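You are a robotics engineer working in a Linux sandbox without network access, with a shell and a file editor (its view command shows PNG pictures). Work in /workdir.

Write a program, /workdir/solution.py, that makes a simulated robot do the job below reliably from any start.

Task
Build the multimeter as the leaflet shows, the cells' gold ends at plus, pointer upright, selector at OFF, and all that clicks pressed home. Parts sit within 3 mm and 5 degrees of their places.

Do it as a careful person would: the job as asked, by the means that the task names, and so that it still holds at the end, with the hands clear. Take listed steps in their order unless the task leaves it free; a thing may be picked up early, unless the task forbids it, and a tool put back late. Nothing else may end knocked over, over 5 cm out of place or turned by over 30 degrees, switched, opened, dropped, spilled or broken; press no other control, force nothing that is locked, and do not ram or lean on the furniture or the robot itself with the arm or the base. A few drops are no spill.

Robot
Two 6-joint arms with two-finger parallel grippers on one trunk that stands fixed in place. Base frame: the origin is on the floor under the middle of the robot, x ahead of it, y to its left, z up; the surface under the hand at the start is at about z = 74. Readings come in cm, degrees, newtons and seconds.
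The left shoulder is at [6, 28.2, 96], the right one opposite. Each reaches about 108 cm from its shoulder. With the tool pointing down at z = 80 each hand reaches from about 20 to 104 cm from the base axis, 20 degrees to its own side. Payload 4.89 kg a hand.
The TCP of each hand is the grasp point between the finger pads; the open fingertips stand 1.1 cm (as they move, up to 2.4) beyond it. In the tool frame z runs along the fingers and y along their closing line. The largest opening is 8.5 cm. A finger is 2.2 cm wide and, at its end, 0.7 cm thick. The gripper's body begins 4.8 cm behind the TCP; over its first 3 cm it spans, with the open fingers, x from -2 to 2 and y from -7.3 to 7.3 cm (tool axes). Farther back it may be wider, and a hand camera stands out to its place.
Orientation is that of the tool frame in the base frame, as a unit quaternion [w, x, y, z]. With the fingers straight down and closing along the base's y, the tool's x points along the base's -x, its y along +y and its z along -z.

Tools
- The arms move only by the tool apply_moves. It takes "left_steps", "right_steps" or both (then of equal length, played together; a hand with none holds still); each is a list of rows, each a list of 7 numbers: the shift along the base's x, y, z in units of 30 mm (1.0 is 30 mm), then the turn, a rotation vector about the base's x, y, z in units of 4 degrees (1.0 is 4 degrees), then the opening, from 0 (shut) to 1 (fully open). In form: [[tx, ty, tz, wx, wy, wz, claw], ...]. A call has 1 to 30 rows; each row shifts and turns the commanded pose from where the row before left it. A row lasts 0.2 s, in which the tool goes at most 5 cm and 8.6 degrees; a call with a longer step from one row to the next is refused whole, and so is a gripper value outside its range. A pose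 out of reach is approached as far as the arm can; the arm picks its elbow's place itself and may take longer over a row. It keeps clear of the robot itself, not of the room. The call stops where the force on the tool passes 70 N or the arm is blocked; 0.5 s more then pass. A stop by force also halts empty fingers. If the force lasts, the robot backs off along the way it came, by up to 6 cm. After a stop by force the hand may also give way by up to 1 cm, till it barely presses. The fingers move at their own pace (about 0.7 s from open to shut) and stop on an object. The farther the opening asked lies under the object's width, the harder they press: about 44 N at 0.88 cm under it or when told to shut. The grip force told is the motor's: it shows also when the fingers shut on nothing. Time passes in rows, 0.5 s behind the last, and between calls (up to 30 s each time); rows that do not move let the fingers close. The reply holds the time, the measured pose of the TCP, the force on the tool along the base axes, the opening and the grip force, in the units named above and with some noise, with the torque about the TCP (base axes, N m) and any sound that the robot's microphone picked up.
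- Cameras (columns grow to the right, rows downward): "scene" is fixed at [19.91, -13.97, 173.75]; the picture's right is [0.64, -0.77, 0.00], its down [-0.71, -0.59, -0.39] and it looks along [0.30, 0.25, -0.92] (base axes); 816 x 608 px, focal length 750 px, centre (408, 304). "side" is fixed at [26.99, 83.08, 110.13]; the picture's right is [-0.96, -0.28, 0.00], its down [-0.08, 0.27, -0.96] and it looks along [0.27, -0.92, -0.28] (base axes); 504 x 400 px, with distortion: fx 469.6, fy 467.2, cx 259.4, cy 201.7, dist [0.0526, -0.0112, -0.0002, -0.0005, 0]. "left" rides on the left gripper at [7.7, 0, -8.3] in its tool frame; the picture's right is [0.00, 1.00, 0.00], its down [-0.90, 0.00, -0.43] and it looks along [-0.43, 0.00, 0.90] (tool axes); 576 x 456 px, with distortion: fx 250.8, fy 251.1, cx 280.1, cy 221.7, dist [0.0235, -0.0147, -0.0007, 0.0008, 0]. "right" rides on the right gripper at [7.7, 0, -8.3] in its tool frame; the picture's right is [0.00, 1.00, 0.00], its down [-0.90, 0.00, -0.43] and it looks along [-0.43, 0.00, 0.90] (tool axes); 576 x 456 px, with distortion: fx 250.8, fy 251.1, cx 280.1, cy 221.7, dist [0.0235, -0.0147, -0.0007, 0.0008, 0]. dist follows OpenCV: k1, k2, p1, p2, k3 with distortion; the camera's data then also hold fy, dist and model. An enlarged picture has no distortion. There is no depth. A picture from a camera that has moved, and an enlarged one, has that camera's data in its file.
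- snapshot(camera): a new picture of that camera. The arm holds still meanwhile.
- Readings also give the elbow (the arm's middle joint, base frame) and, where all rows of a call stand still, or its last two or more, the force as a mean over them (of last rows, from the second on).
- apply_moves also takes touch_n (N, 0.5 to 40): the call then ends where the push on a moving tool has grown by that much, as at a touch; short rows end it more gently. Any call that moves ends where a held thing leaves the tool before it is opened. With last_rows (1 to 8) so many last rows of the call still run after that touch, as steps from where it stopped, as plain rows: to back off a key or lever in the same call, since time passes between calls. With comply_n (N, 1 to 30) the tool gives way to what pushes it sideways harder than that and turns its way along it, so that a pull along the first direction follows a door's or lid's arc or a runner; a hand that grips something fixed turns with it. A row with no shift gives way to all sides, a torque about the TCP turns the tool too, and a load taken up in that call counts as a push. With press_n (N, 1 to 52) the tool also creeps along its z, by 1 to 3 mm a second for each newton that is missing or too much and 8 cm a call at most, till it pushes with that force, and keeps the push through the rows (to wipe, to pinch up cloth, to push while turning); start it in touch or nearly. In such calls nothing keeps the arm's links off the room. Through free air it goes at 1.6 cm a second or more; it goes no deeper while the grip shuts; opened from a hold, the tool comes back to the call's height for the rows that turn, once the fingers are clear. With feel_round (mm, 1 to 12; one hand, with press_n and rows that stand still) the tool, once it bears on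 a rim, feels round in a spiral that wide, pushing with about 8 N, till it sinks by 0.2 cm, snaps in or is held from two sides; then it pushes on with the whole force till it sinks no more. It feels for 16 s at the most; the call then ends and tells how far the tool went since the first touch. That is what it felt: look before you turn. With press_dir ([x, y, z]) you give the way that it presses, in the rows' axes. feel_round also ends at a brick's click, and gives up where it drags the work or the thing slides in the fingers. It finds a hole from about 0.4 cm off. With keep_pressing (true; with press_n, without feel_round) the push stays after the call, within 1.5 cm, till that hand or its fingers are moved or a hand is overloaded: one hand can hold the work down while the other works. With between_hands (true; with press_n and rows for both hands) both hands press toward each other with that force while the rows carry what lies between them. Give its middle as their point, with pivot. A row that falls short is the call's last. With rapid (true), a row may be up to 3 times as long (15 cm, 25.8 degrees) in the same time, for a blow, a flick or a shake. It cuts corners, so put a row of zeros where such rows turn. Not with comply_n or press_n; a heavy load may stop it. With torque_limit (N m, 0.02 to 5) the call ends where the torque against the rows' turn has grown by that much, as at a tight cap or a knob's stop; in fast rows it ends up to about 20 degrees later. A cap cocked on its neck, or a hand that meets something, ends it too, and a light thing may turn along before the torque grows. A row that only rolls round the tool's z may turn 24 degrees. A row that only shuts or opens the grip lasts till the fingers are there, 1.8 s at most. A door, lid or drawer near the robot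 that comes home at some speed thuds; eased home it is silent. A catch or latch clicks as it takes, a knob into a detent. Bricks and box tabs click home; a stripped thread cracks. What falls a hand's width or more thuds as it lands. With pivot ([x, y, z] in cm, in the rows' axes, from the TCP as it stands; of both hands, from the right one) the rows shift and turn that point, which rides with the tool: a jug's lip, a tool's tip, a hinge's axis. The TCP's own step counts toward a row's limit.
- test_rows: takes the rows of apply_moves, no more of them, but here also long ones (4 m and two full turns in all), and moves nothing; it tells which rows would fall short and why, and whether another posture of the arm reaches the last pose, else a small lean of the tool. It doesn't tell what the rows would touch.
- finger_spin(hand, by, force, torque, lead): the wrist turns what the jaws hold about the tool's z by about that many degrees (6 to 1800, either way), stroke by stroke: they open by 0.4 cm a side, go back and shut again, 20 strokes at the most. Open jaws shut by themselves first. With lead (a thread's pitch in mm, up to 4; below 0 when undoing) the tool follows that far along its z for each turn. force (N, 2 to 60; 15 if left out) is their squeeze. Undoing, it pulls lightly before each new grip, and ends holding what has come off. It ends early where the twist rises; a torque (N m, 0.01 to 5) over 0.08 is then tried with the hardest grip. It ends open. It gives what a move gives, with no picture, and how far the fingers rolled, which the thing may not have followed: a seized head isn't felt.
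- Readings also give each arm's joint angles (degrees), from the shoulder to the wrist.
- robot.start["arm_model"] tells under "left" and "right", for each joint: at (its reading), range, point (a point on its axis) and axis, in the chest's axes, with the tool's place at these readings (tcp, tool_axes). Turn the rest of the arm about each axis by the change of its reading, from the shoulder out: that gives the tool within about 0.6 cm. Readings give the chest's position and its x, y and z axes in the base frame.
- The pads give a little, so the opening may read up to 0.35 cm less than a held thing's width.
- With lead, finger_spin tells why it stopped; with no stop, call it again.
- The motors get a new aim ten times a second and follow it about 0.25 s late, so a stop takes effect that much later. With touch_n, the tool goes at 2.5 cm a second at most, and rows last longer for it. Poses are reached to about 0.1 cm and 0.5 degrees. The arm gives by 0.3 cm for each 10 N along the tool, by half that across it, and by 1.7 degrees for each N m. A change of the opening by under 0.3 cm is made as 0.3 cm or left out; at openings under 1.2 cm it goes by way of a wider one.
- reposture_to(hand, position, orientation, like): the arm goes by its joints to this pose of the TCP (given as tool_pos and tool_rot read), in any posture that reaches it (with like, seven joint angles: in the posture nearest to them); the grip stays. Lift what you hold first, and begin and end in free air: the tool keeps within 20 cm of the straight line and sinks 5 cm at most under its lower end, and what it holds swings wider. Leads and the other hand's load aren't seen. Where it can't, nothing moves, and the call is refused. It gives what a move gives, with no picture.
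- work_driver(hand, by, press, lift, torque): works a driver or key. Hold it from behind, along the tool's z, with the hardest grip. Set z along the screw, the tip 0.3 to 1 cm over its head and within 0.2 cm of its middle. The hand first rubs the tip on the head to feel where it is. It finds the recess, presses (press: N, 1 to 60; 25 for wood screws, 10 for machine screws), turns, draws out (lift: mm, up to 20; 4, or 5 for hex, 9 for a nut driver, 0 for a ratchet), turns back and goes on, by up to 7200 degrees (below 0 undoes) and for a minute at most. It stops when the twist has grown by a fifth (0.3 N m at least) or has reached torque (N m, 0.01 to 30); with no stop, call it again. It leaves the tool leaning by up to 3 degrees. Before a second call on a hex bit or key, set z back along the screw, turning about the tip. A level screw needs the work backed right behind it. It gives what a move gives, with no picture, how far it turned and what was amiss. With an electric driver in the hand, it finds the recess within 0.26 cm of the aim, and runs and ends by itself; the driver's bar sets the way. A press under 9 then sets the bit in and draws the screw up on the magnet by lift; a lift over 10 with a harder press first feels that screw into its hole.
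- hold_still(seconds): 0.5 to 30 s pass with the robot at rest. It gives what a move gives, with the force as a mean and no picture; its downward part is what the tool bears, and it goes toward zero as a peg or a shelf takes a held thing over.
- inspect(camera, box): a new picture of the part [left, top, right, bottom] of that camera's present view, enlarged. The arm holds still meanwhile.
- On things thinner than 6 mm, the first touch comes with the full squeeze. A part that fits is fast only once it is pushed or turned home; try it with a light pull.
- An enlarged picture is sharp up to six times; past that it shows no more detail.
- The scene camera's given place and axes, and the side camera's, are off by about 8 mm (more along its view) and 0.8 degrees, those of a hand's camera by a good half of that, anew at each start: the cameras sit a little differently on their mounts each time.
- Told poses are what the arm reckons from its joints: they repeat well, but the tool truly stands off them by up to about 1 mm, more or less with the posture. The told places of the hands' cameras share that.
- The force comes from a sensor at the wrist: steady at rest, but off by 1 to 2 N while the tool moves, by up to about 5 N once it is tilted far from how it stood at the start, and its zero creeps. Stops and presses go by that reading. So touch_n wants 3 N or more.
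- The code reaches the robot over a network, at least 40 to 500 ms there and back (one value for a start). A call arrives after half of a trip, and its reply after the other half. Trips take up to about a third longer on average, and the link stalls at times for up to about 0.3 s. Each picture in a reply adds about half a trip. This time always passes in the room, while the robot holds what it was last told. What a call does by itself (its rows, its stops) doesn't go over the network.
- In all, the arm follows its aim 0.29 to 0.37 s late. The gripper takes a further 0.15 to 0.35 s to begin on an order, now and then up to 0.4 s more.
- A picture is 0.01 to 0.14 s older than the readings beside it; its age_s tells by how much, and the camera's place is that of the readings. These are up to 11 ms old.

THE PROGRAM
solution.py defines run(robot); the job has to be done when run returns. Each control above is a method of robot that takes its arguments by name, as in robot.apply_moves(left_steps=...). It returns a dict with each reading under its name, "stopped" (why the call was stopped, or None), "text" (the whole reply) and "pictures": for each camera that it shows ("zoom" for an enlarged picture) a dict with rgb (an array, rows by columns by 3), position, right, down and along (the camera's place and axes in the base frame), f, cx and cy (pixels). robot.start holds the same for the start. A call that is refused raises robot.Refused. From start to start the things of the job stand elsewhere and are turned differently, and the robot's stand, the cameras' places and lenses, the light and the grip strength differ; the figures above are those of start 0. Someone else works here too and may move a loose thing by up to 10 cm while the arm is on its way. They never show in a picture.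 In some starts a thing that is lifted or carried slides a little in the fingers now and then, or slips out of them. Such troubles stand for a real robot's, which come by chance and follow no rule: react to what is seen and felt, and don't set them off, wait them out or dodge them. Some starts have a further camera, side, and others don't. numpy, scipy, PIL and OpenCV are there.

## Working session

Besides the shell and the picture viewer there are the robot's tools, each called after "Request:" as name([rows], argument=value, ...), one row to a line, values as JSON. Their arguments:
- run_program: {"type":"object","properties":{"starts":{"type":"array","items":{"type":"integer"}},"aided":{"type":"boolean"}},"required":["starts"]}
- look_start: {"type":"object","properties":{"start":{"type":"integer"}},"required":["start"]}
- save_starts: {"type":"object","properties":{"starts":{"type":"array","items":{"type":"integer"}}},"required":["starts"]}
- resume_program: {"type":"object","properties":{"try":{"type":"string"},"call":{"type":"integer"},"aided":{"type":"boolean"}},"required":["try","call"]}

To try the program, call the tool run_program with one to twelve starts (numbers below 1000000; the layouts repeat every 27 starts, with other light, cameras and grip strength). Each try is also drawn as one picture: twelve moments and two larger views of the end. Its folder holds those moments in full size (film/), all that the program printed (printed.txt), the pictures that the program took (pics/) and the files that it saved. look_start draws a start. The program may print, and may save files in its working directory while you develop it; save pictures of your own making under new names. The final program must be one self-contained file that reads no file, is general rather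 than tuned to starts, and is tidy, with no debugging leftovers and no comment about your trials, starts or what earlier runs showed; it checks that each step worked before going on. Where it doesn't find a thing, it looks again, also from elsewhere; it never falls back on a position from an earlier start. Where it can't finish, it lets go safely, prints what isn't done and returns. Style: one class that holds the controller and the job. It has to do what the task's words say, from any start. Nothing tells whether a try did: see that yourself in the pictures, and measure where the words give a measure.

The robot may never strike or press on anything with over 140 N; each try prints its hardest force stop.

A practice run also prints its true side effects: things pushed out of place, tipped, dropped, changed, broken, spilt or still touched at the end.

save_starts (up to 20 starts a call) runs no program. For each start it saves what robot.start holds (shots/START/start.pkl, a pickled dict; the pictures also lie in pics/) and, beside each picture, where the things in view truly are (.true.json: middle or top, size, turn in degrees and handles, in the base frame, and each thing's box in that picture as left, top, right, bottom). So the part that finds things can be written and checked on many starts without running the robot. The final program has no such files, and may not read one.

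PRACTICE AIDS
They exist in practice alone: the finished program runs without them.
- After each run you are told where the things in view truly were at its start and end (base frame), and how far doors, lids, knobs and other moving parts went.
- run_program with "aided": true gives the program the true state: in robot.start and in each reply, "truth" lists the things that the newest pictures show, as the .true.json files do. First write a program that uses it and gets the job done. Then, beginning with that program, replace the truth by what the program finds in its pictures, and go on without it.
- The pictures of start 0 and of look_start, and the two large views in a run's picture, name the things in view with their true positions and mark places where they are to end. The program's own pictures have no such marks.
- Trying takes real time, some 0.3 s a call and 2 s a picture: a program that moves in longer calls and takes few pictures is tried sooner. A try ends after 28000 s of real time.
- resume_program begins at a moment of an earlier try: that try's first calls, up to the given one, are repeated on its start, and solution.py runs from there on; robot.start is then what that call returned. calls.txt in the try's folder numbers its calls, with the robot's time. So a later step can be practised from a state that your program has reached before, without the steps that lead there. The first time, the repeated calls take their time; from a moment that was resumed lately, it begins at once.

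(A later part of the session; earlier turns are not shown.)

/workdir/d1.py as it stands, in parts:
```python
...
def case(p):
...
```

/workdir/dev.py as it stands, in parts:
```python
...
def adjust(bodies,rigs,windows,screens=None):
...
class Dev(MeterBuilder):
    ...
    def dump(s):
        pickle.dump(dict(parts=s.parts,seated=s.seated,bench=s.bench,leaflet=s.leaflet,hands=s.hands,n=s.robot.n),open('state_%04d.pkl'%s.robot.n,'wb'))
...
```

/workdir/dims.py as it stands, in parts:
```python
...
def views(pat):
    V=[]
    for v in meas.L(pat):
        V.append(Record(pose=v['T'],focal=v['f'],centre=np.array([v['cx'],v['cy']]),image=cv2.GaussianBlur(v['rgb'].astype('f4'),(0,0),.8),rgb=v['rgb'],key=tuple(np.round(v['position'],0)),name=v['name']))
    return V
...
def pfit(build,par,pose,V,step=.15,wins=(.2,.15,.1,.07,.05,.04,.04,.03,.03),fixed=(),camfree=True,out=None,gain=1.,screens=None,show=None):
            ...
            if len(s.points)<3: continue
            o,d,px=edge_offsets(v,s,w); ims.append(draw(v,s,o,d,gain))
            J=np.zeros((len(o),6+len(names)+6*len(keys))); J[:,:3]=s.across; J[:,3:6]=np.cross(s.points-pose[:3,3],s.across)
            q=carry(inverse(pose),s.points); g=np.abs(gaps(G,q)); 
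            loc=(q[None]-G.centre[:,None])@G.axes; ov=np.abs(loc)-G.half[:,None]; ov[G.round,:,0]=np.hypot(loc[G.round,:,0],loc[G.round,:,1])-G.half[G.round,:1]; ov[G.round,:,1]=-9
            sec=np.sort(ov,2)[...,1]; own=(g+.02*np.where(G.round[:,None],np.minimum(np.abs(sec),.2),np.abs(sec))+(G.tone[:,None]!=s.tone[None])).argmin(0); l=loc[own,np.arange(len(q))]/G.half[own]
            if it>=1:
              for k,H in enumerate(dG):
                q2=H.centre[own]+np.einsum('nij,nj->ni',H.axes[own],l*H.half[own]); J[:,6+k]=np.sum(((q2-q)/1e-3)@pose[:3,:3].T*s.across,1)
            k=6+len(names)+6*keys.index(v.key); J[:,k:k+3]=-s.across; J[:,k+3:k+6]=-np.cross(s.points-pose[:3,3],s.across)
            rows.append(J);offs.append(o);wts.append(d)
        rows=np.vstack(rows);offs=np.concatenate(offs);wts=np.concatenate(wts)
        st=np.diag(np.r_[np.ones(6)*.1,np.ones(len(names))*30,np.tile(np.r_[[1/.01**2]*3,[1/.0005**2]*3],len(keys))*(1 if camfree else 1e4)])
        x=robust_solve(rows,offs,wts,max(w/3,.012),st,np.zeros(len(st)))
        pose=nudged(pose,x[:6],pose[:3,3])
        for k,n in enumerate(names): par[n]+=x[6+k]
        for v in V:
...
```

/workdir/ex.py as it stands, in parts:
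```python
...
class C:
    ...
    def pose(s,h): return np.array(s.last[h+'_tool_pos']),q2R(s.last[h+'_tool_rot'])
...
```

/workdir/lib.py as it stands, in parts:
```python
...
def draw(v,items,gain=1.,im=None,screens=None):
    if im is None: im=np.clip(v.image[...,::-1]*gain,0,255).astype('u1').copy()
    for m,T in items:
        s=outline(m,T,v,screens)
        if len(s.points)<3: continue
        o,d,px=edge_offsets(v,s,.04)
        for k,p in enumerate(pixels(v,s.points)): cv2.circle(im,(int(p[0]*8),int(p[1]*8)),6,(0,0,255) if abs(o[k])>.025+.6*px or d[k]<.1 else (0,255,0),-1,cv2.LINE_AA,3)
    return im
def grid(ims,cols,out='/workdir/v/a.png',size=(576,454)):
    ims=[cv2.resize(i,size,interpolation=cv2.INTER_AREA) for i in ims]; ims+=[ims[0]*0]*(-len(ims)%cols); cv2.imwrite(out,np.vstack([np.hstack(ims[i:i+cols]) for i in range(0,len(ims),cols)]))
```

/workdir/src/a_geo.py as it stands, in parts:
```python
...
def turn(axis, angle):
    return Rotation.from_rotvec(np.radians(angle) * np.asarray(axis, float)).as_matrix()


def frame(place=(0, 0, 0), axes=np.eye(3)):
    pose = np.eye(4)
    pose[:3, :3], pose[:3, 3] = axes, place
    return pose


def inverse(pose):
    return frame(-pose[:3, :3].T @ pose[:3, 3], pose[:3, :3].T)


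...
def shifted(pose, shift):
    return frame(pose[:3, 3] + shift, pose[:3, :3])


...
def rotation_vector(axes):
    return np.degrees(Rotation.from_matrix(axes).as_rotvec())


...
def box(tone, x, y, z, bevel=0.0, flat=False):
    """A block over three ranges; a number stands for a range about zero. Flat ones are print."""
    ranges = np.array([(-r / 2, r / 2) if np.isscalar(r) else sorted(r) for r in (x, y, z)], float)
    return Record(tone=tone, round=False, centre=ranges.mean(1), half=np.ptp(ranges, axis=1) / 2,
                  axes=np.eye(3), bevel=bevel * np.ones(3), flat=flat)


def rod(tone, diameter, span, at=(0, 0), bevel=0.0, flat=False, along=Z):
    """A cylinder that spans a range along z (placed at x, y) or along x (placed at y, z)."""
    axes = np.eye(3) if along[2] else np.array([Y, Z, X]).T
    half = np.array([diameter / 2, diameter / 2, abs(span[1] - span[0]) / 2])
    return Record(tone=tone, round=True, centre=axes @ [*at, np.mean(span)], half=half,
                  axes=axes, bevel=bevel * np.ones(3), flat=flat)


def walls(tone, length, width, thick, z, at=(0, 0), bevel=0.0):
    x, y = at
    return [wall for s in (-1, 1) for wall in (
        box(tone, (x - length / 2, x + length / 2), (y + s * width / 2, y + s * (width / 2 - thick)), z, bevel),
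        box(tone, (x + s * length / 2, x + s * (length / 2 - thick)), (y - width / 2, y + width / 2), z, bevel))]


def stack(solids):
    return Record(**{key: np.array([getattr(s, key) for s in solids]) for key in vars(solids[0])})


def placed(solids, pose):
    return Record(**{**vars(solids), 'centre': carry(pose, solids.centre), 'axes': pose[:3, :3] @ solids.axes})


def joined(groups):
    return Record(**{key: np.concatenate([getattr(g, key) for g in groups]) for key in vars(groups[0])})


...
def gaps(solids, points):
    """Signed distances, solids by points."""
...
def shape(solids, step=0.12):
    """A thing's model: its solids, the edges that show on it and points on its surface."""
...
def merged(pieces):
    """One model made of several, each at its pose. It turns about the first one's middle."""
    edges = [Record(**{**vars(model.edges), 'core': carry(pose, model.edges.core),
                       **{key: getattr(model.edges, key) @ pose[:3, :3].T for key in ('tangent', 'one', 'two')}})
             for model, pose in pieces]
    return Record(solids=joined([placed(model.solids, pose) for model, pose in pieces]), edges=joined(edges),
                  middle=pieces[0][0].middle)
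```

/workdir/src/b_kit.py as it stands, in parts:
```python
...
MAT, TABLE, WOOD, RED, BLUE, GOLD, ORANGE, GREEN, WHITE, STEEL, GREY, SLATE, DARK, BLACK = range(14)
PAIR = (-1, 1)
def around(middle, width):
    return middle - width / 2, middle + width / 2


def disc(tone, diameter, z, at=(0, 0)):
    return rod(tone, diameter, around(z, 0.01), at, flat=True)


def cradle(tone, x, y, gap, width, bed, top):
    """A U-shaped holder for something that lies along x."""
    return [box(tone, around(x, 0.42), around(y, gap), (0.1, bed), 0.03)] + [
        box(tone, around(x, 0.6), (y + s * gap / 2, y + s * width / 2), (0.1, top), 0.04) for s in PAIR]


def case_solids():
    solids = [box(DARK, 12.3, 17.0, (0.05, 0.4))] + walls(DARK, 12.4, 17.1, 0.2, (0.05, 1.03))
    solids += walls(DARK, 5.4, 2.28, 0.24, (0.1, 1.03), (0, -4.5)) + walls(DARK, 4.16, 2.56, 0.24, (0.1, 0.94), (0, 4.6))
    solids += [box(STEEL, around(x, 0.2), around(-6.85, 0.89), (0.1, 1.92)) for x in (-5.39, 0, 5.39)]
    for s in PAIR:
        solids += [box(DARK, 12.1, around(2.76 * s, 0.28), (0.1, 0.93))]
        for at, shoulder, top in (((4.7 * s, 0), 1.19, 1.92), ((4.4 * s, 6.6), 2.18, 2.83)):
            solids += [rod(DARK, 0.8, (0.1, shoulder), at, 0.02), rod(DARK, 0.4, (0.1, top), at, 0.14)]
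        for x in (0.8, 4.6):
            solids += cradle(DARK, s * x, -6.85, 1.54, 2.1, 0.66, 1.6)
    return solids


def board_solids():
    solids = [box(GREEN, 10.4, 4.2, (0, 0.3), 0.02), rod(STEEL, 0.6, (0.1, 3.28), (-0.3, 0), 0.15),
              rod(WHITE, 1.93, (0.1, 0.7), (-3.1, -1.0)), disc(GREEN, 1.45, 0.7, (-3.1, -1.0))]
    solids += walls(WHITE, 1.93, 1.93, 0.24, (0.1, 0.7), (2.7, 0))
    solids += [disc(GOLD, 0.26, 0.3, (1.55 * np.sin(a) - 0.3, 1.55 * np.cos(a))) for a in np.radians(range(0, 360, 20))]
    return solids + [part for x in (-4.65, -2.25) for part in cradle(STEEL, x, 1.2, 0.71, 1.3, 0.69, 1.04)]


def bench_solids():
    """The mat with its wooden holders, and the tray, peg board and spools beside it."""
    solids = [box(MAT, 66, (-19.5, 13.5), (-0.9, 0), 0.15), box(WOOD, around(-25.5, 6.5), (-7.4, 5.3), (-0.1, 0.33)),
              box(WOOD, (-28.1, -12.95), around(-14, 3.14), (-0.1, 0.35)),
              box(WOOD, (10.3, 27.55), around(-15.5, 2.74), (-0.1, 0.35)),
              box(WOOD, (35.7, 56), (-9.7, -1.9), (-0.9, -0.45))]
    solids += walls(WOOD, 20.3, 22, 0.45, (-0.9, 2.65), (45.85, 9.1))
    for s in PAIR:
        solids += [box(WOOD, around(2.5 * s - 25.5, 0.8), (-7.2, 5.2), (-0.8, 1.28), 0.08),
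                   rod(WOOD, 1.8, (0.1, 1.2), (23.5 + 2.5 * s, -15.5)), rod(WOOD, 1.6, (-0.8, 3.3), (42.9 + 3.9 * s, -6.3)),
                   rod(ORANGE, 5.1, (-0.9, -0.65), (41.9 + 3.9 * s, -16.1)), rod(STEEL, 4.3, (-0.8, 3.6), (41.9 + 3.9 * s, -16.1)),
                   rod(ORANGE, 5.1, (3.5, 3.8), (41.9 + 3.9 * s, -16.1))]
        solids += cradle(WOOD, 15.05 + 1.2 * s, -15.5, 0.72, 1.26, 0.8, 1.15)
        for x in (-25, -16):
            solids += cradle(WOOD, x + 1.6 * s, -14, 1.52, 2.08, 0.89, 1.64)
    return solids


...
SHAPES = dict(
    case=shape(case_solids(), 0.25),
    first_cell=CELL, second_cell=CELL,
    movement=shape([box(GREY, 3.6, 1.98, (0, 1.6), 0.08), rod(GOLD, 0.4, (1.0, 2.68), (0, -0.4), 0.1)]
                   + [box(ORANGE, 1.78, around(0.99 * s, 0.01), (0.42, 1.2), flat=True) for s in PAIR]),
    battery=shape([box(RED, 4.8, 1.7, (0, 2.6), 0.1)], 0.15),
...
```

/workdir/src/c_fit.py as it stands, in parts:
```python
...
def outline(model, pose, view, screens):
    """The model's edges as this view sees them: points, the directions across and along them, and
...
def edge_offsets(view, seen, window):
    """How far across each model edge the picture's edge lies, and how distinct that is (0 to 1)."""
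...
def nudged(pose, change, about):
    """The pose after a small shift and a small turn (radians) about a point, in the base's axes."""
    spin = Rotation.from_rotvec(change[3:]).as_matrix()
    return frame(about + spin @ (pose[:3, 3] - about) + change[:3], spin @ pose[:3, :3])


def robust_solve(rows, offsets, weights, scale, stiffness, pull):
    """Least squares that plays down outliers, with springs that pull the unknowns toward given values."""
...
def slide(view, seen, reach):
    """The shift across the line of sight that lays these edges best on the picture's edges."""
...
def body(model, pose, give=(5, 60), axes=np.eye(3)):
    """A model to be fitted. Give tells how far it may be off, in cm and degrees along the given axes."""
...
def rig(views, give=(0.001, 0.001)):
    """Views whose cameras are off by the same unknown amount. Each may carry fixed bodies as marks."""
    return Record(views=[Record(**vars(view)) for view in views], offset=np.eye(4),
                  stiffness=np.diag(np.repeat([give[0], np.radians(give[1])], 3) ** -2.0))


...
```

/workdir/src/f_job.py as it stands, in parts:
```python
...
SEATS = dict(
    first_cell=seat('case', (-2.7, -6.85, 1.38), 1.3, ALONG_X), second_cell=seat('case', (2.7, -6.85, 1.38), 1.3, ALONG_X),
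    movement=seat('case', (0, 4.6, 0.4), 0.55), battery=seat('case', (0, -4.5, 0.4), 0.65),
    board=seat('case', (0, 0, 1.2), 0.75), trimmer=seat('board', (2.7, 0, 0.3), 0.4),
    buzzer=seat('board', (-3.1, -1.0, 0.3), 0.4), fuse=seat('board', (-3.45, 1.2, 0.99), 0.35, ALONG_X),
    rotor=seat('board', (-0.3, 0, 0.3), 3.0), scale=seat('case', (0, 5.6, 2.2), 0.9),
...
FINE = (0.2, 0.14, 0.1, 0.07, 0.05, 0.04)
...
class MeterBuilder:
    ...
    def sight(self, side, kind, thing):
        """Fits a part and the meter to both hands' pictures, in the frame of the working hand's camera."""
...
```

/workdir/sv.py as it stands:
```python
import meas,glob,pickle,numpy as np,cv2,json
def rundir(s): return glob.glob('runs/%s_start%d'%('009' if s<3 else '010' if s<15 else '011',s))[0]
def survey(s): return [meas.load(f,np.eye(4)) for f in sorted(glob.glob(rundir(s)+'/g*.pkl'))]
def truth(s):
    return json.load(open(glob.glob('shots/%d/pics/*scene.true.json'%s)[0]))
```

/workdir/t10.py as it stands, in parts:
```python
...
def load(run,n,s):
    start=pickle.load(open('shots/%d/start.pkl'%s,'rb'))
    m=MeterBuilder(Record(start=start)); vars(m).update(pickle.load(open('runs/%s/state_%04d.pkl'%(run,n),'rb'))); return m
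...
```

```bash
cd /workdir && cat > t11.py <<'EOF'
from lib import *
def ortho(T): return frame(T[:3,3],Rotation.from_matrix(T[:3,:3]).as_matrix())
def nominal(k): return np.eye(4) if k=='case' else nominal(SEATS[k].base)@SEATS[k].pose
def loadsight(f):
    d=pickle.load(open(f,'rb')); V=[v for vs in d['views'] for v in vs]
    for v in V: v.image=v.image.astype('f4')
    return d,V
def flat(T,z): 
    yaw=np.degrees(np.arctan2(T[1,0],T[0,0])); return frame((*T[:2,3],z),turn(Z,yaw))
def fit(d,V,case,mode):
    model=merged([(SHAPES[k],nominal(k)) for k in d['seated']]); b=d['bodies'][1]
    thing=Record(**vars(b)); thing.pose=ortho(d['after'][1]); thing.expected=thing.pose
    meter=body(model,case,((.3,.3,.05),(.1,.1,1)))
    rigs=[rig(V[:1]),rig(V[1:],(.15,.3))]
    if mode:
        for k,r in enumerate(rigs):
            v=r.views[0]; S=joined([v.hand,placed(thing.model.solids,thing.pose)]); seen=outline(model,meter.pose,v,S); sh=slide(v,seen,.5)
            if k==0:
                ray=seen.points.mean(0)-v.pose[:3,3]; sh=sh-ray*sh[2]/ray[2]; meter.pose=shifted(meter.pose,sh)
            else:
                r.offset=frame(-sh@v.pose[:3,:3]); v.pose=v.pose@r.offset
    adjust([meter,thing],rigs,FINE[1:] if mode else (.3,)+FINE)
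    return meter,thing,rigs
if __name__=='__main__':
  for run,z in(('018_start10',74.97),('018_start3',74.92)):
    F=sorted(glob.glob('runs/%s/*sight.pkl'%run)); case=flat(ortho(pickle.load(open(F[0],'rb'))['bodies'][0].pose),z)
    for f in F:
        if int(f.split('/')[-1][:4])>300: continue
        d,V=loadsight(f); out=f.split('/')[-1][:-10].ljust(17)+V[0].side[0]
        for mode in(0,1):
            m,t,R=fit(d,V,case,mode); out+=' | %s %.2f m%.2f cam%s'%(np.round(m.pose[:3,3]-case[:3,3],2),rotation_vector(m.pose[:3,:3]@case[:3,:3].T)[2],m.match,np.round(R[1].offset[:3,3],2))
        print(out)
EOF
export OMP_NUM_THREADS=1; python3 t11.py
```

```text
0043_first_cell  r | [-0.01 -0.02  0.03] 0.02 m0.86 cam[ 0.09  0.1  -0.11] | [-0.01 -0.02  0.02] 0.02 m0.86 cam[ 0.09  0.1  -0.11]
0046_first_cell  r | [-0.02  0.02 -0.01] 0.09 m0.73 cam[ 0.03  0.09 -0.03] | [-0.03 -0.02  0.01] 0.01 m0.85 cam[ 0.11  0.1  -0.11]
0056_first_cell  r | [ 0.01 -0.11 -0.02] -0.04 m0.69 cam[ 0.01  0.04 -0.08] | [ 0.    0.04 -0.01] -0.10 m0.82 cam[ 0.11  0.14 -0.07]
0071_second_cell r | [ 0.    0.05 -0.01] -0.11 m0.60 cam[0.05 0.   0.03] | [0.   0.03 0.02] -0.12 m0.57 cam[ 0.08  0.06 -0.03]
0074_second_cell r | [ 0.03  0.1  -0.  ] -0.05 m0.58 cam[0.05 0.02 0.03] | [ 0.03  0.1  -0.  ] -0.05 m0.58 cam[0.05 0.02 0.03]
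0085_second_cell r | [ 0.   -0.07 -0.02] -0.76 m0.53 cam[ 0.05 -0.06 -0.02] | [ 0.    0.13 -0.01] -0.73 m0.61 cam[ 0.09  0.12 -0.09]
0111_movement    l | [ 0.11 -0.14 -0.03] -0.50 m0.73 cam[-0.03  0.06 -0.06] | [ 0.11 -0.14 -0.02] -0.64 m0.80 cam[-0.01 -0.02  0.1 ]
0114_movement    l | [ 0.12 -0.17 -0.02] -0.64 m0.82 cam[-0.   -0.02  0.1 ] | [ 0.12 -0.17 -0.02] -0.64 m0.80 cam[-0.   -0.01  0.1 ]
0117_movement    l | [ 0.13 -0.16 -0.02] -0.62 m0.81 cam[ 0.01 -0.01  0.11] | [ 0.13 -0.16 -0.02] -0.62 m0.81 cam[ 0.01 -0.01  0.11]
0127_movement    l | [ 0.14 -0.16 -0.03] -0.64 m0.88 cam[ 0.01 -0.02  0.12] | [ 0.14 -0.16 -0.02] -0.65 m0.88 cam[ 0.01 -0.02  0.12]
0141_battery     l | [ 0.11 -0.12 -0.03] -0.73 m0.65 cam[0.06 0.02 0.05] | [ 0.16 -0.12 -0.03] -0.75 m0.58 cam[0.07 0.   0.04]
0144_battery     l | [ 0.15 -0.11 -0.05] -0.74 m0.62 cam[0.06 0.02 0.03] | [ 0.18 -0.11 -0.05] -0.74 m0.61 cam[ 0.07 -0.    0.03]
0154_battery     l | [ 0.14 -0.13 -0.04] -0.66 m0.55 cam[0.05 0.   0.07] | [ 0.14 -0.12 -0.04] -0.65 m0.55 cam[0.05 0.01 0.07]
0168_board       l | [ 0.13 -0.09 -0.03] -0.68 m0.64 cam[ 0.05 -0.03  0.11] | [ 0.11 -0.1   0.01] -0.66 m0.62 cam[ 0.02 -0.01  0.11]
0171_board       l | [ 0.12 -0.1  -0.04] -0.68 m0.65 cam[ 0.03 -0.03  0.11] | [ 0.1  -0.11  0.01] -0.67 m0.63 cam[ 0.01 -0.01  0.1 ]
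0180_board       l | [ 0.13 -0.09 -0.02] -0.67 m0.66 cam[ 0.03 -0.05  0.11] | [ 0.13 -0.09 -0.02] -0.67 m0.65 cam[ 0.02 -0.05  0.11]
0205_trimmer     l | [ 0.05 -0.16 -0.01] -0.44 m0.66 cam[-0.   -0.07  0.15] | [ 0.21 -0.16  0.09] -0.59 m0.84 cam[ 0.02 -0.02  0.06]
0208_trimmer     l | [ 0.   -0.12 -0.01] -0.45 m0.65 cam[-0.02 -0.11  0.18] | [ 0.17 -0.15  0.07] -0.61 m0.82 cam[ 0.01 -0.04  0.1 ]
0218_trimmer     l | [ 0.13 -0.12  0.11] -0.82 m0.86 cam[-0.   -0.06  0.18] | [ 0.13 -0.12  0.11] -0.82 m0.86 cam[-0.   -0.06  0.18]
0231_buzzer      r | [ 0.01 -0.01 -0.  ] -0.75 m0.72 cam[ 0.04 -0.11  0.13] | [ 0.18 -0.04  0.12] -0.71 m0.84 cam[ 0.05 -0.01  0.01]
0234_buzzer      r | [ 0.16 -0.06  0.11] -0.70 m0.82 cam[ 0.03 -0.03  0.05] | [ 0.16 -0.06  0.11] -0.71 m0.82 cam[ 0.03 -0.03  0.05]
0243_buzzer      r | [ 0.15 -0.04  0.08] -0.90 m0.87 cam[-0.01 -0.05  0.01] | [ 0.15 -0.04  0.08] -0.90 m0.87 cam[-0.01 -0.04  0.01]
0256_fuse        r | [ 0.15 -0.03  0.09] -0.78 m0.69 cam[-0.05 -0.01 -0.02] | [ 0.15 -0.03  0.09] -0.78 m0.92 cam[ 0.04 -0.    0.04]
0259_fuse        r | [ 0.16 -0.04  0.07] -0.81 m0.69 cam[-0.07 -0.02 -0.02] | [ 0.16 -0.04  0.07] -0.79 m0.91 cam[ 0.02 -0.01  0.04]
0262_fuse        r | [-0.03 -0.01  0.02] -0.83 m0.43 cam[-0.   -0.05  0.04] | [ 0.19 -0.03  0.09] -0.77 m0.91 cam[0.01 0.01 0.02]
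0265_fuse        r | [ 0.17 -0.02  0.09] -0.77 m0.69 cam[-0.06 -0.01 -0.02] | [ 0.17 -0.03  0.09] -0.76 m0.92 cam[0.02 0.   0.03]
0275_fuse        r | [ 0.17 -0.01  0.08] -0.77 m0.68 cam[-0.07 -0.01 -0.03] | [ 0.17 -0.01  0.08] -0.76 m0.88 cam[ 0.03 -0.01  0.06]
0288_rotor       r | [0.14 0.1  0.05] -0.91 m0.65 cam[ 0.04 -0.01  0.13] | [0.14 0.1  0.05] -0.92 m0.83 cam[ 0.08  0.14 -0.02]
0298_rotor       r | [0.19 0.09 0.07] -0.96 m0.60 cam[-0.12  0.15 -0.14] | [0.19 0.09 0.07] -1.02 m0.86 cam[0.07 0.09 0.  ]
0044_first_cell  r | [-0.02  0.09 -0.01] 0.08 m0.77 cam[-0.    0.03 -0.12] | [-0.03  0.2   0.01] 0.05 m0.79 cam[-0.01  0.1  -0.16]
0047_first_cell  r | [-0.03  0.07 -0.01] 0.08 m0.76 cam[ 0.    0.   -0.09] | [-0.03  0.18  0.  ] 0.02 m0.79 cam[-0.    0.07 -0.11]
0057_first_cell  r | [-0.04  0.13 -0.01] 0.31 m0.79 cam[ 0.    0.07 -0.05] | [-0.04  0.13 -0.01] 0.31 m0.79 cam[ 0.    0.07 -0.05]
```

```bash
cd /workdir && cat > t12.py <<'EOF'
from t11 import *
run='018_start10'; F=sorted(glob.glob('runs/%s/*sight.pkl'%run)); case=flat(ortho(pickle.load(open(F[0],'rb'))['bodies'][0].pose),74.97)
ims=[]
for n in sys.argv[1:]:
    d,V=loadsight(glob.glob('runs/%s/%s*sight.pkl'%(run,n))[0]); m,t,R=fit(d,V,case,1)
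    for r in R:
        v=r.views[0]; im=(255*(np.clip(v.image[...,::-1],0,255)/255)**.7).astype('u1').copy()
        ims.append(draw(v,[(m.model,m.pose)],im=im,screens=joined([v.hand,placed(t.model.solids,t.pose)])))
grid(ims,2,size=(800,630))
EOF
export OMP_NUM_THREADS=1; python3 t12.py 0046 0144
```

```text
(no output)
```

View /workdir/v/a.png

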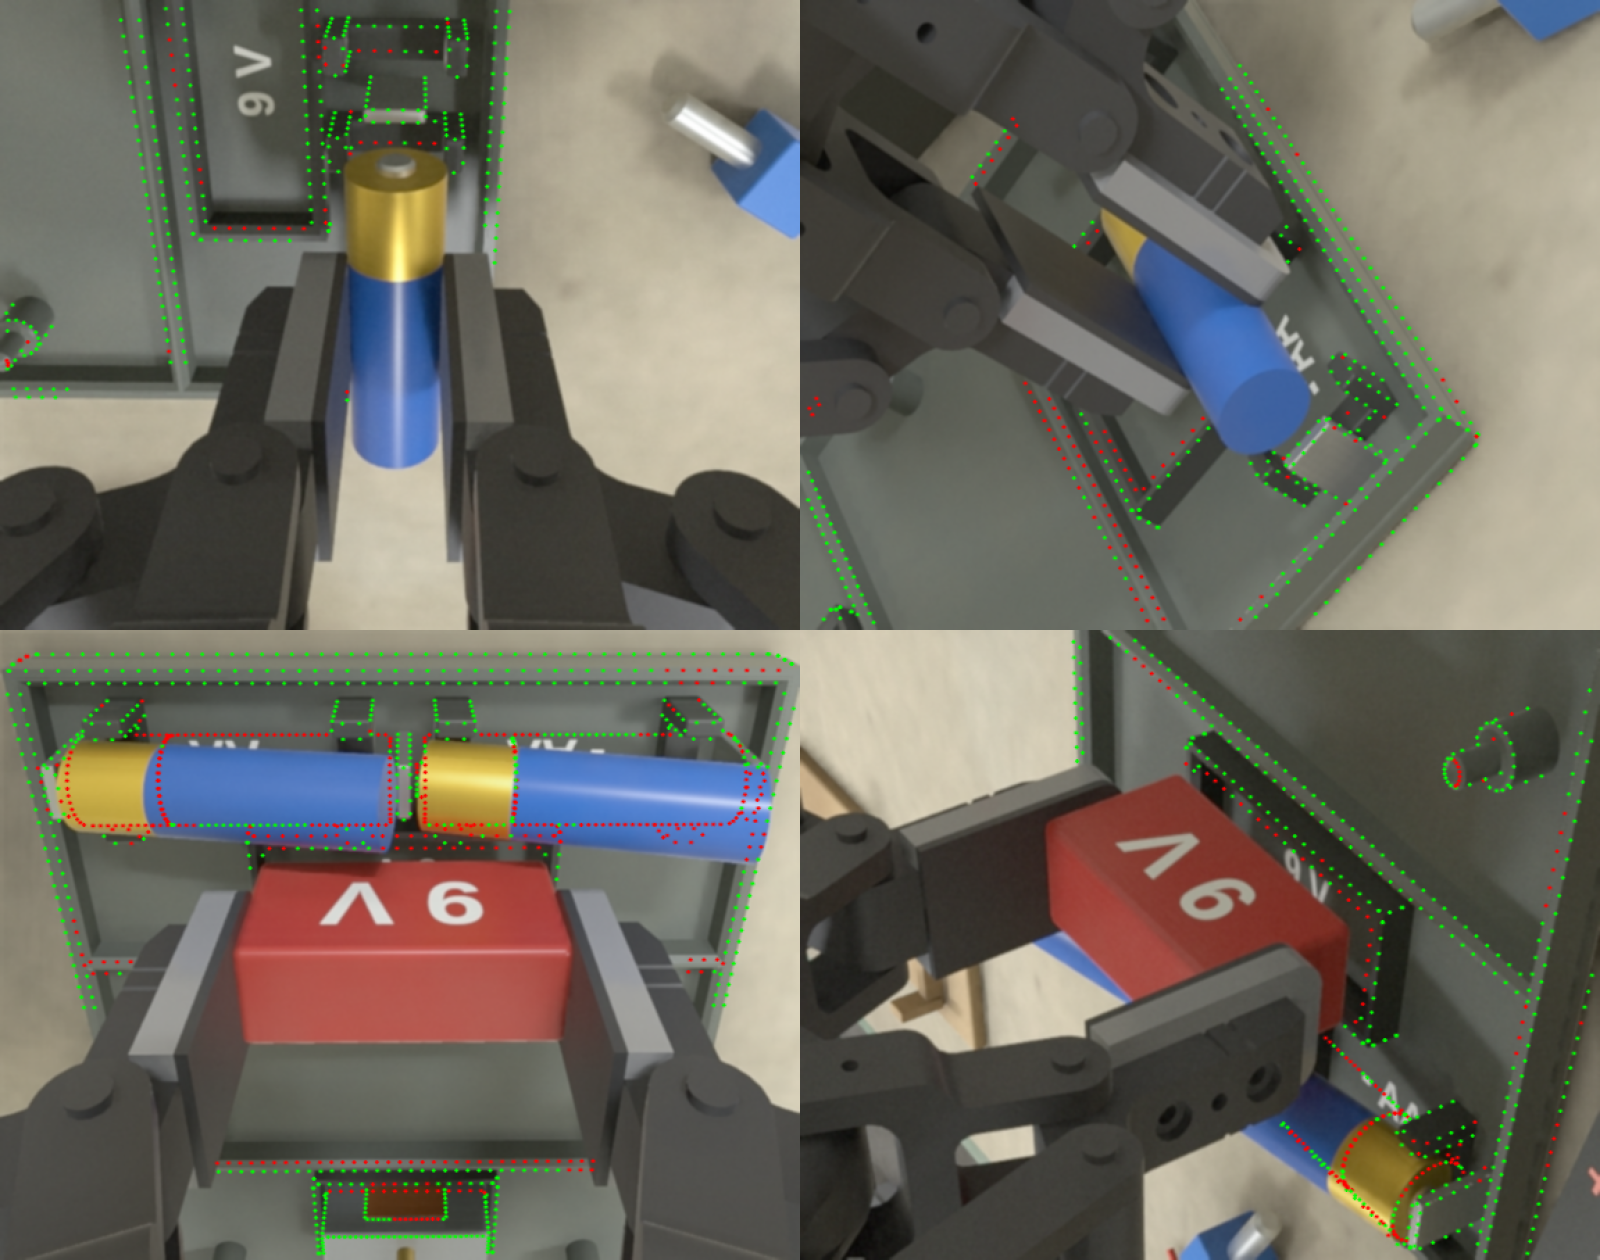

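```bash
cd /workdir && cat > pf.py <<'EOF'
from t11 import *
def caseviews(run,z,lo=0,hi=9999,drop=()):
    F=sorted(glob.glob('runs/%s/*sight.pkl'%run)); case=flat(ortho(pickle.load(open(F[0],'rb'))['bodies'][0].pose),z); out=[]
    for f in F:
        if not lo<=int(f.split('/')[-1][:4])<=hi: continue
        d,V=loadsight(f); seated=d['seated']; m,t,R=fit(d,V,case,1); I=inverse(m.pose); case=flat(m.pose,z)
        for r in R:
            v=r.views[0]; v.pose=I@v.pose; v.name=f; v.seated=seated; v.thing=(t.model,I@t.pose); v.hand=placed(v.hand,I); out.append(v)
    return out
def pfit(build,par,V,screens,step=.2,wins=(.1,.07,.05,.04,.04,.03,.03),fixed=()):
    names=[n for n in par if n not in fixed]; par=dict(par); N=len(names)
    for it,w in enumerate(wins):
        rows=[];offs=[];wts=[]; cache={}
        for vi,v in enumerate(V):
            key=tuple(v.seated)
            if key not in cache:
                sol=build(Record(**par),v.seated); cache[key]=shape(sol,step),stack(sol),[stack(build(Record(**{**par,n:par[n]+1e-3}),v.seated)) for n in names]
            m,G,dG=cache[key]
            s=outline(m,np.eye(4),v,screens(v))
            if len(s.points)<3: continue
            o,d,px=edge_offsets(v,s,w); d=d*np.where(s.rim|s.print,1,.3)
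            J=np.zeros((len(o),N+6*len(V))); q=s.points; g=np.abs(gaps(G,q))
            loc=(q[None]-G.centre[:,None])@G.axes; ov=np.abs(loc)-G.half[:,None]; ov[G.round,:,0]=np.hypot(loc[G.round,:,0],loc[G.round,:,1])-G.half[G.round,:1]; ov[G.round,:,1]=-9
            sec=np.sort(ov,2)[...,1]; own=(g+.02*np.where(G.round[:,None],np.minimum(np.abs(sec),.2),np.abs(sec))+(G.tone[:,None]!=s.tone[None])).argmin(0); l=loc[own,np.arange(len(q))]/G.half[own]
            for k,H in enumerate(dG):
                q2=H.centre[own]+np.einsum('nij,nj->ni',H.axes[own],l*H.half[own]); J[:,k]=np.sum((q2-q)/1e-3*s.across,1)
            k=N+6*vi; J[:,k:k+3]=-s.across; J[:,k+3:k+6]=-np.cross(s.points,s.across)
            rows.append(J.astype('f4'));offs.append(o);wts.append(d)
        rows=np.vstack(rows);offs=np.concatenate(offs);wts=np.concatenate(wts)
        st=np.diag(np.r_[np.ones(N)*30,np.tile(np.r_[[1/.05**2]*3,[1/.001**2]*3],len(V))])
        x=robust_solve(rows,offs,wts,max(w/3,.012),st,np.zeros(len(st)))
        for k,n in enumerate(names): par[n]+=x[k]
        for vi,v in enumerate(V): k=N+6*vi; v.pose=nudged(v.pose,x[k:k+6],np.zeros(3))
        print('inl',np.average(np.abs(offs)<.02,weights=wts).round(2),'med',np.median(np.abs(offs[wts>.3])).round(4))
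    print({n:round(float(par[n]),3) for n in par}); return par
EOF
cat > d8.py <<'EOF'
from pf import *
V=caseviews('018_start10',74.97,0,300)+caseviews('018_start3',74.92)
keep={}
for v in V: keep[tuple(np.round(v.pose[:3,3]/1.0))+(len(v.seated),)]=v
V=list(keep.values()); print(len(V))
par=dict(L=12.4,W=17.1,wt=.2,wh=1.03,fl=.4,bl=5.4,bw=2.28,bt=.24,bh=1.03,by=-4.5,ml=4.16,mw=2.56,mt=.24,mh=.94,my=4.6,px=5.39,pt=.2,pw=.89,ph=1.92,cy=-6.85,ry=2.76,rt=.28,rh=.93,
 ax=4.7,ash=1.19,atop=1.92,sx=4.4,sy=6.6,ssh=2.18,stop=2.83,pd=.8,nd=.4,c1=.8,c2=4.6,cg=1.54,cw=2.1,cb=.66,ct=1.6,cl=.6,cbl=.42,z0=.05,
 bz=1.2,bL=10.4,bW=4.2,bth=.3,shx=-.3,sht=3.28,ux=-3.1,uy=-1.,ud=1.93,ui=1.45,uh=.7,tx=2.7,tw=1.93,tt=.24,th=.7,f1=-4.65,f2=-2.25,fy=1.2,fg=.71,fw=1.3,fb=.69,ft=1.04,fl2=.6)
def cr(tone,x,y,gap,width,bed,top,l,bl,z=0): return [box(tone,around(x,bl),around(y,gap),(z+.1,z+bed),.03)]+[box(tone,around(x,l),(y+s*gap/2,y+s*width/2),(z+.1,z+top),.04) for s in PAIR]
def build(p,seated):
    S=[box(DARK,p.L-.1,p.W-.1,(p.z0,p.fl))]+walls(DARK,p.L,p.W,p.wt,(p.z0,p.wh))+walls(DARK,p.bl,p.bw,p.bt,(.1,p.bh),(0,p.by))+walls(DARK,p.ml,p.mw,p.mt,(.1,p.mh),(0,p.my))
    S+=[box(STEEL,around(x,p.pt),around(p.cy,p.pw),(.1,p.ph)) for x in(-p.px,0,p.px)]
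    for s in PAIR:
        S+=[box(DARK,12.1,around(p.ry*s,p.rt),(.1,p.rh))]
        for at,sh,top in(((p.ax*s,0),p.ash,p.atop),((p.sx*s,p.sy),p.ssh,p.stop)): S+=[rod(DARK,p.pd,(.1,sh),at,.02),rod(DARK,p.nd,(.1,top),at,.14)]
        for x in(p.c1,p.c2): S+=cr(DARK,s*x,p.cy,p.cg,p.cw,p.cb,p.ct,p.cl,p.cbl)
    if 'board' in seated:
        z=p.bz; S+=[box(GREEN,p.bL,p.bW,(z,z+p.bth),.02),rod(STEEL,.6,(z+.1,z+p.sht),(p.shx,0),.15),rod(WHITE,p.ud,(z+.1,z+p.uh),(p.ux,p.uy)),disc(GREEN,p.ui,z+p.uh,(p.ux,p.uy))]
        S+=walls(WHITE,p.tw,p.tw,p.tt,(z+.1,z+p.th),(p.tx,0))+[disc(GOLD,.26,z+p.bth,(1.55*np.sin(a)+p.shx,1.55*np.cos(a))) for a in np.radians(range(0,360,20))]
        for x in(p.f1,p.f2): S+=cr(STEEL,x,p.fy,p.fg,p.fw,p.fb,p.ft,p.fl2,.42,z)
    return S
def screens(v):
    S=[v.hand,placed(v.thing[0].solids,v.thing[1])]+[placed(SHAPES[k].solids,shifted(nominal(k),dz*Z)) for k in v.seated if k not in('case','board') for dz in ((0,.5,1.1) if 'cell' in k else (0,))]
    return joined(S)
par=pfit(build,par,V,screens,fixed=('L','W','fl'))
pickle.dump((par,[(v.name,v.side,v.pose) for v in V]),open('v/par8.pkl','wb'))
ims=[]
for v in V[::3][:12]:
    im=(255*(np.clip(v.image[...,::-1],0,255)/255)**.7).astype('u1').copy(); ims.append(draw(v,[(shape(build(Record(**par),v.seated),.2),np.eye(4))],im=im,screens=screens(v)))
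grid(ims,3)
EOF
export OMP_NUM_THREADS=2; time python3 d8.py
```

```text
33
inl 0.71 med 0.0074
inl 0.78 med 0.006
inl 0.82 med 0.0055
inl 0.83 med 0.0048
inl 0.83 med 0.0045
inl 0.84 med 0.0043
inl 0.84 med 0.0042
{'L': 12.4, 'W': 17.1, 'wt': 0.194, 'wh': 1.002, 'fl': 0.4, 'bl': 5.405, 'bw': 2.306, 'bt': 0.236, 'bh': 1.001, 'by': -4.522, 'ml': 4.162, 'mw': 2.561, 'mt': 0.238, 'mh': 0.901, 'my': 4.595, 'px': 5.391, 'pt': 0.189, 'pw': 0.898, 'ph': 1.888, 'cy': -6.854, 'ry': 2.756, 'rt': 0.223, 'rh': 0.889, 'ax': 4.695, 'ash': 1.144, 'atop': 1.882, 'sx': 4.399, 'sy': 6.586, 'ssh': 2.155, 'stop': 2.897, 'pd': 0.791, 'nd': 0.412, 'c1': 0.8, 'c2': 4.597, 'cg': 1.521, 'cw': 2.123, 'cb': 0.635, 'ct': 1.567, 'cl': 0.584, 'cbl': 0.408, 'z0': 0.011, 'bz': 1.209, 'bL': 10.407, 'bW': 4.213, 'bth': 0.322, 'shx': -0.294, 'sht': 3.3, 'ux': -3.097, 'uy': -0.999, 'ud': 1.934, 'ui': 1.516, 'uh': 0.709, 'tx': 2.707, 'tw': 1.931, 'tt': 0.131, 'th': 0.717, 'f1': -4.645, 'f2': -2.246, 'fy': 1.205, 'fg': 0.704, 'fw': 1.326, 'fb': 0.711, 'ft': 1.052, 'fl2': 0.594}
real	0m21.705s
user	0m27.177s
sys	0m1.085s
```

View /workdir/v/a.png

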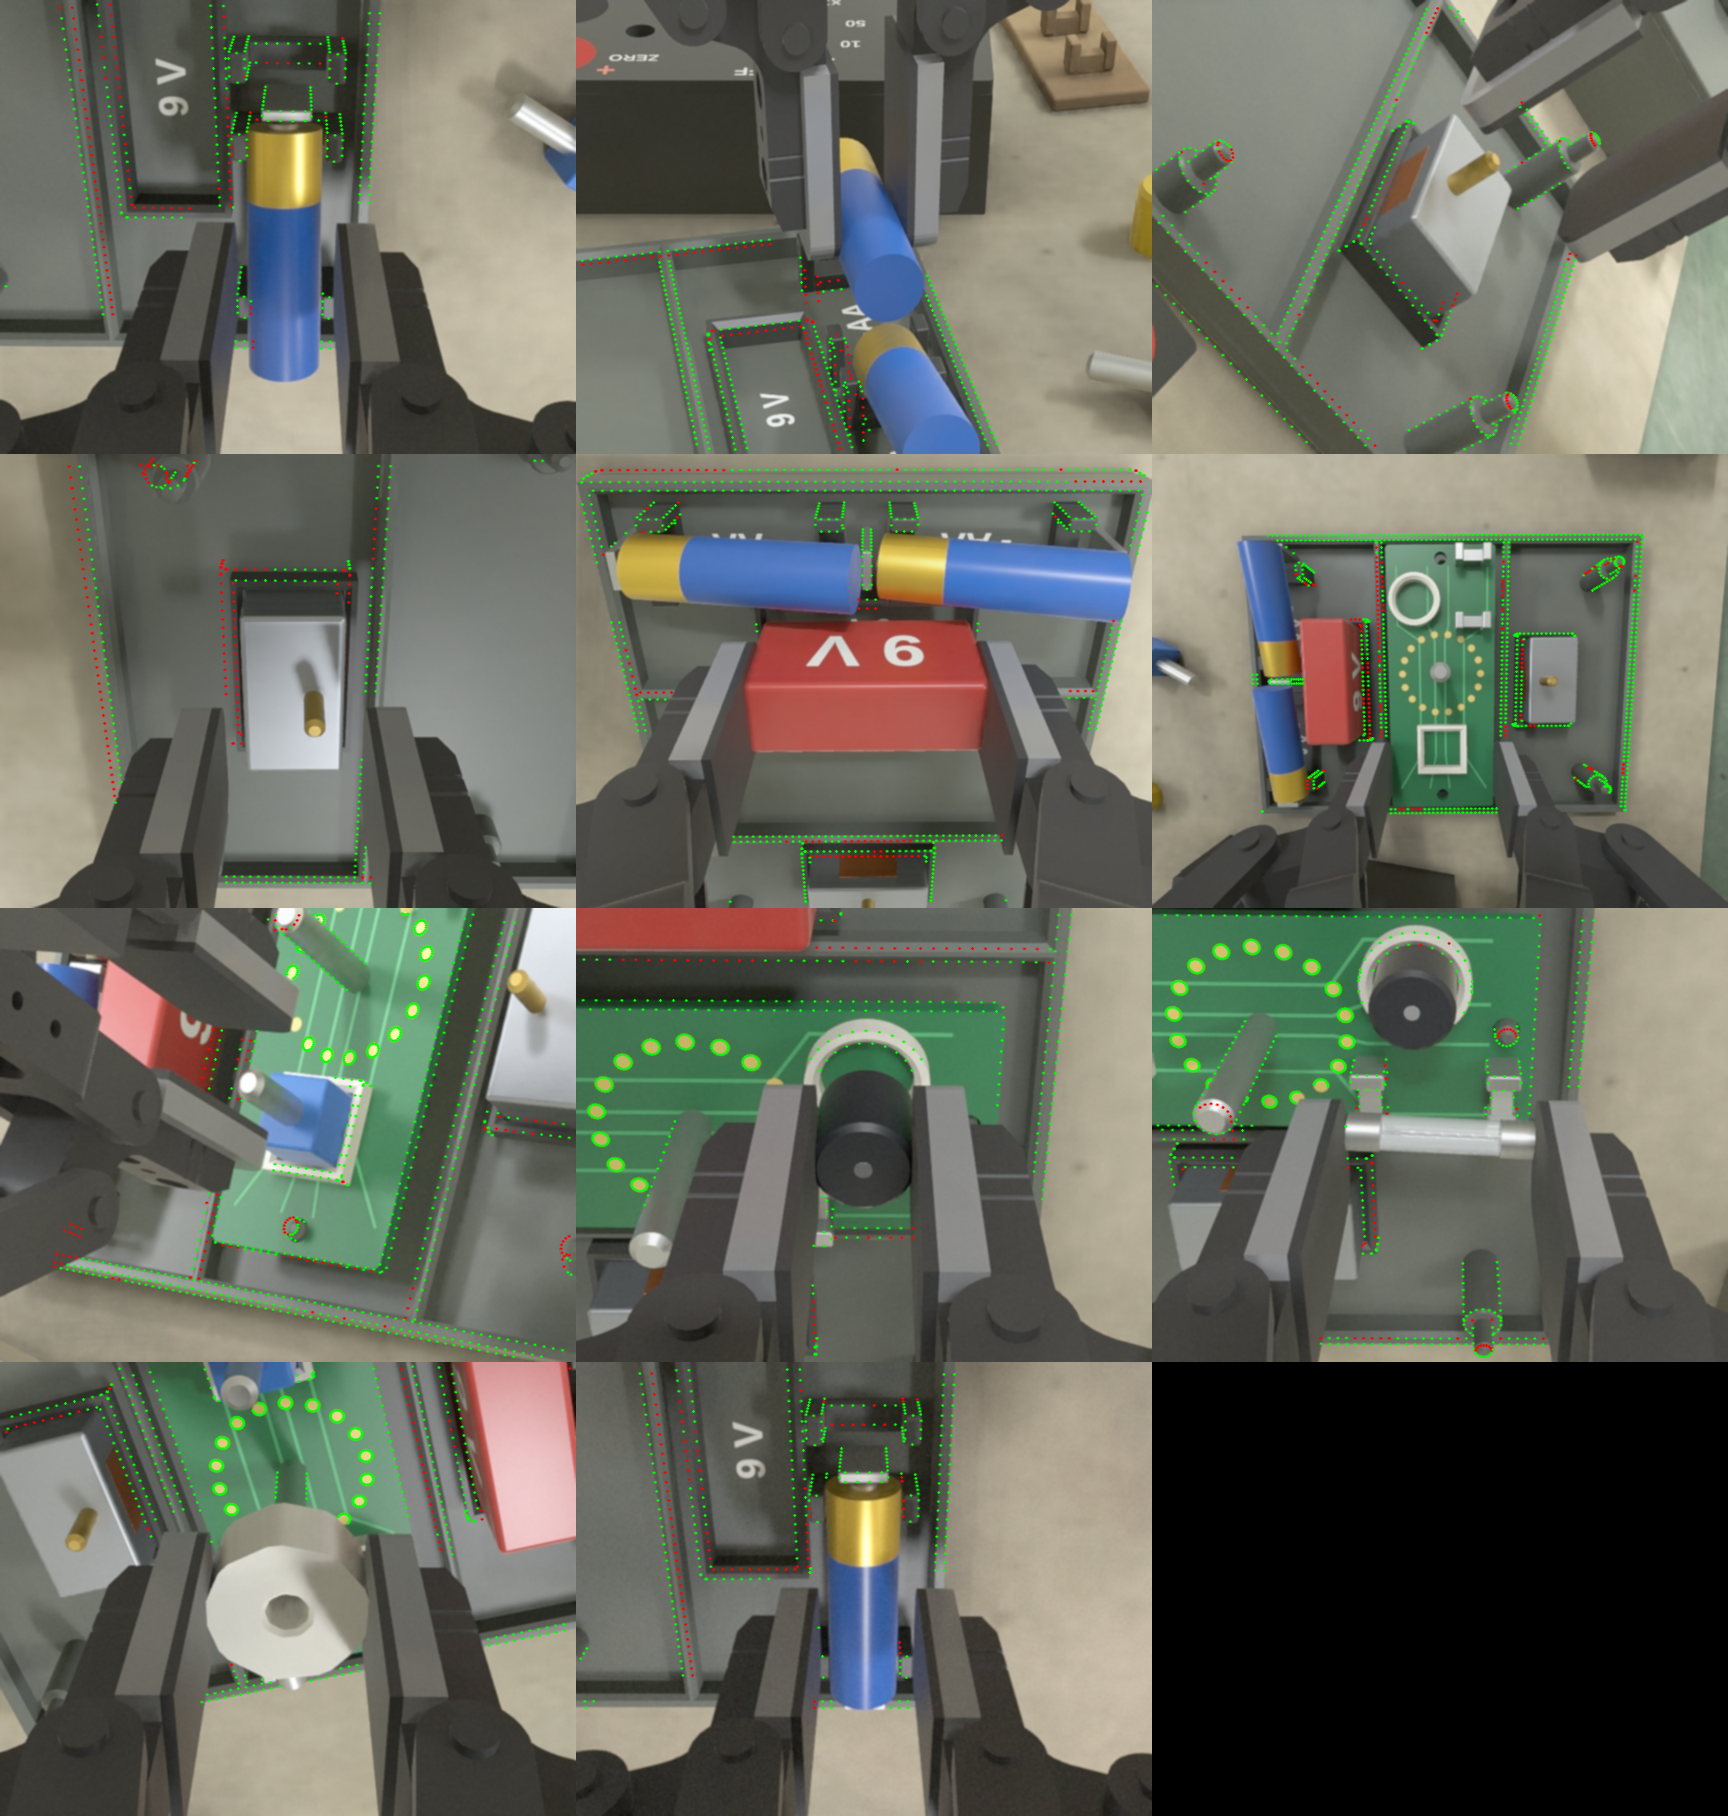

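```bash
cd /workdir && python3 - <<'EOF'
p='src/b_kit.py'; s=open(p).read()
a=s.index('def case_solids'); b=s.index('def bench_solids')
s=s[:a]+'''def case_solids():
    solids = [box(DARK, 12.3, 17.0, (0.01, 0.4))] + walls(DARK, 12.4, 17.1, 0.2, (0.01, 1.0))
    solids += walls(DARK, 5.4, 2.3, 0.24, (0.1, 1.0), (0, -4.52)) + walls(DARK, 4.16, 2.56, 0.24, (0.1, 0.9), (0, 4.6))
    solids += [box(STEEL, around(x, 0.2), around(-6.85, 0.9), (0.1, 1.9)) for x in (-5.39, 0, 5.39)]
    for s in PAIR:
        solids += [box(DARK, 12.1, around(2.755 * s, 0.22), (0.1, 0.9))]
        for at, shoulder, top in (((4.7 * s, 0), 1.18, 1.9), ((4.4 * s, 6.6), 2.18, 2.9)):
            solids += [rod(DARK, 0.8, (0.1, shoulder), at, 0.02), rod(DARK, 0.41, (0.1, top), at, 0.14)]
        for x in (0.8, 4.6):
            solids += cradle(DARK, s * x, -6.85, 1.52, 2.12, 0.64, 1.57)
    return solids


def board_solids():
    solids = [box(GREEN, 10.4, 4.2, (0, 0.31), 0.02), rod(STEEL, 0.6, (0.1, 3.3), (-0.3, 0), 0.15),
              rod(WHITE, 1.93, (0.1, 0.71), (-3.1, -1.0)), disc(GREEN, 1.48, 0.71, (-3.1, -1.0))]
    solids += walls(WHITE, 1.93, 1.93, 0.22, (0.1, 0.71), (2.7, 0))
    solids += [disc(GOLD, 0.26, 0.31, (1.55 * np.sin(a) - 0.3, 1.55 * np.cos(a))) for a in np.radians(range(0, 360, 20))]
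    return solids + [part for x in (-4.65, -2.25) for part in cradle(STEEL, x, 1.2, 0.7, 1.32, 0.7, 1.05)]


'''+s[b:]
open(p,'w').write(s)
EOF
ls runs/018_start14/pics | head -30; cat runs/018_start14/pics/$(ls runs/018_start14/pics | grep json | sed -n 12p); cat t2.py
```

```text
000_left.json
000_left.png
000_right.json
000_right.png
000_scene.json
000_scene.png
000_side.json
000_side.png
003_zoom.json
003_zoom.png
005_zoom.json
005_zoom.png
007_zoom.json
007_zoom.png
008_zoom.json
008_zoom.png
009_zoom.json
009_zoom.png
010_zoom.json
010_zoom.png
013_zoom.json
013_zoom.png
014_zoom.json
014_zoom.png
017_zoom.json
017_zoom.png
018_zoom.json
018_zoom.png
021_zoom.json
021_zoom.png
{"position": [31.06, -10.06, 107.9], "right": [0.9662, 0.2576, -0.0003], "down": [0.2328, -0.8726, 0.4294], "along": [0.1105, -0.415, -0.9031], "f": 550.2, "cx": 288.5, "cy": 482.5, "age_s": 0.027}from lib import *
M=pickle.load(open('v/mounts.pkl','rb'))
def setup(s):
    hand=lambda f:'left' if 'left' in f else 'right'
    O={h:mkview(rundir(s)+'/over_%s.pkl'%h,M[s,h]) for h in('left','right')}
    F=find_mat(list(O.values()))
    tint={h:mat_tint([O[h]],F) for h in O}
    V=[]
    for f in sorted(glob.glob(rundir(s)+'/g*.pkl'))+sorted(glob.glob(rundir(s)+'/over*.pkl')):
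        v=mkview(f,M[s,hand(f)]); v.white=mat_colour(v,tint[hand(f)]); V.append(v)
    b=body(SHAPES['bench'],F,((1,1,.3),(.05,.05,2))); adjust([b],[rig(V[:6])],(.8,.5,.3,.2,.1))
    return V,b.pose,F,tint
if __name__=='__main__':
  for s in range(27):
    V,B,F,tint=setup(s)
    T=truth(s)['things']; b=[x for x in T if x['name']=='range board'][0]; G=frame((*b['centre'][:2],74.9),turn(Z,b['yaw']))@frame((25.5,4.7,0))
    print(s,(inverse(G)@F)[:3,3].round(1),(inverse(G)@B)[:3,3].round(2),rotation_vector((inverse(G)@B)[:3,:3]).round(1),tint['left'].round(2),tint['right'].round(2),np.round([v.white[0] for v in V],1))
```

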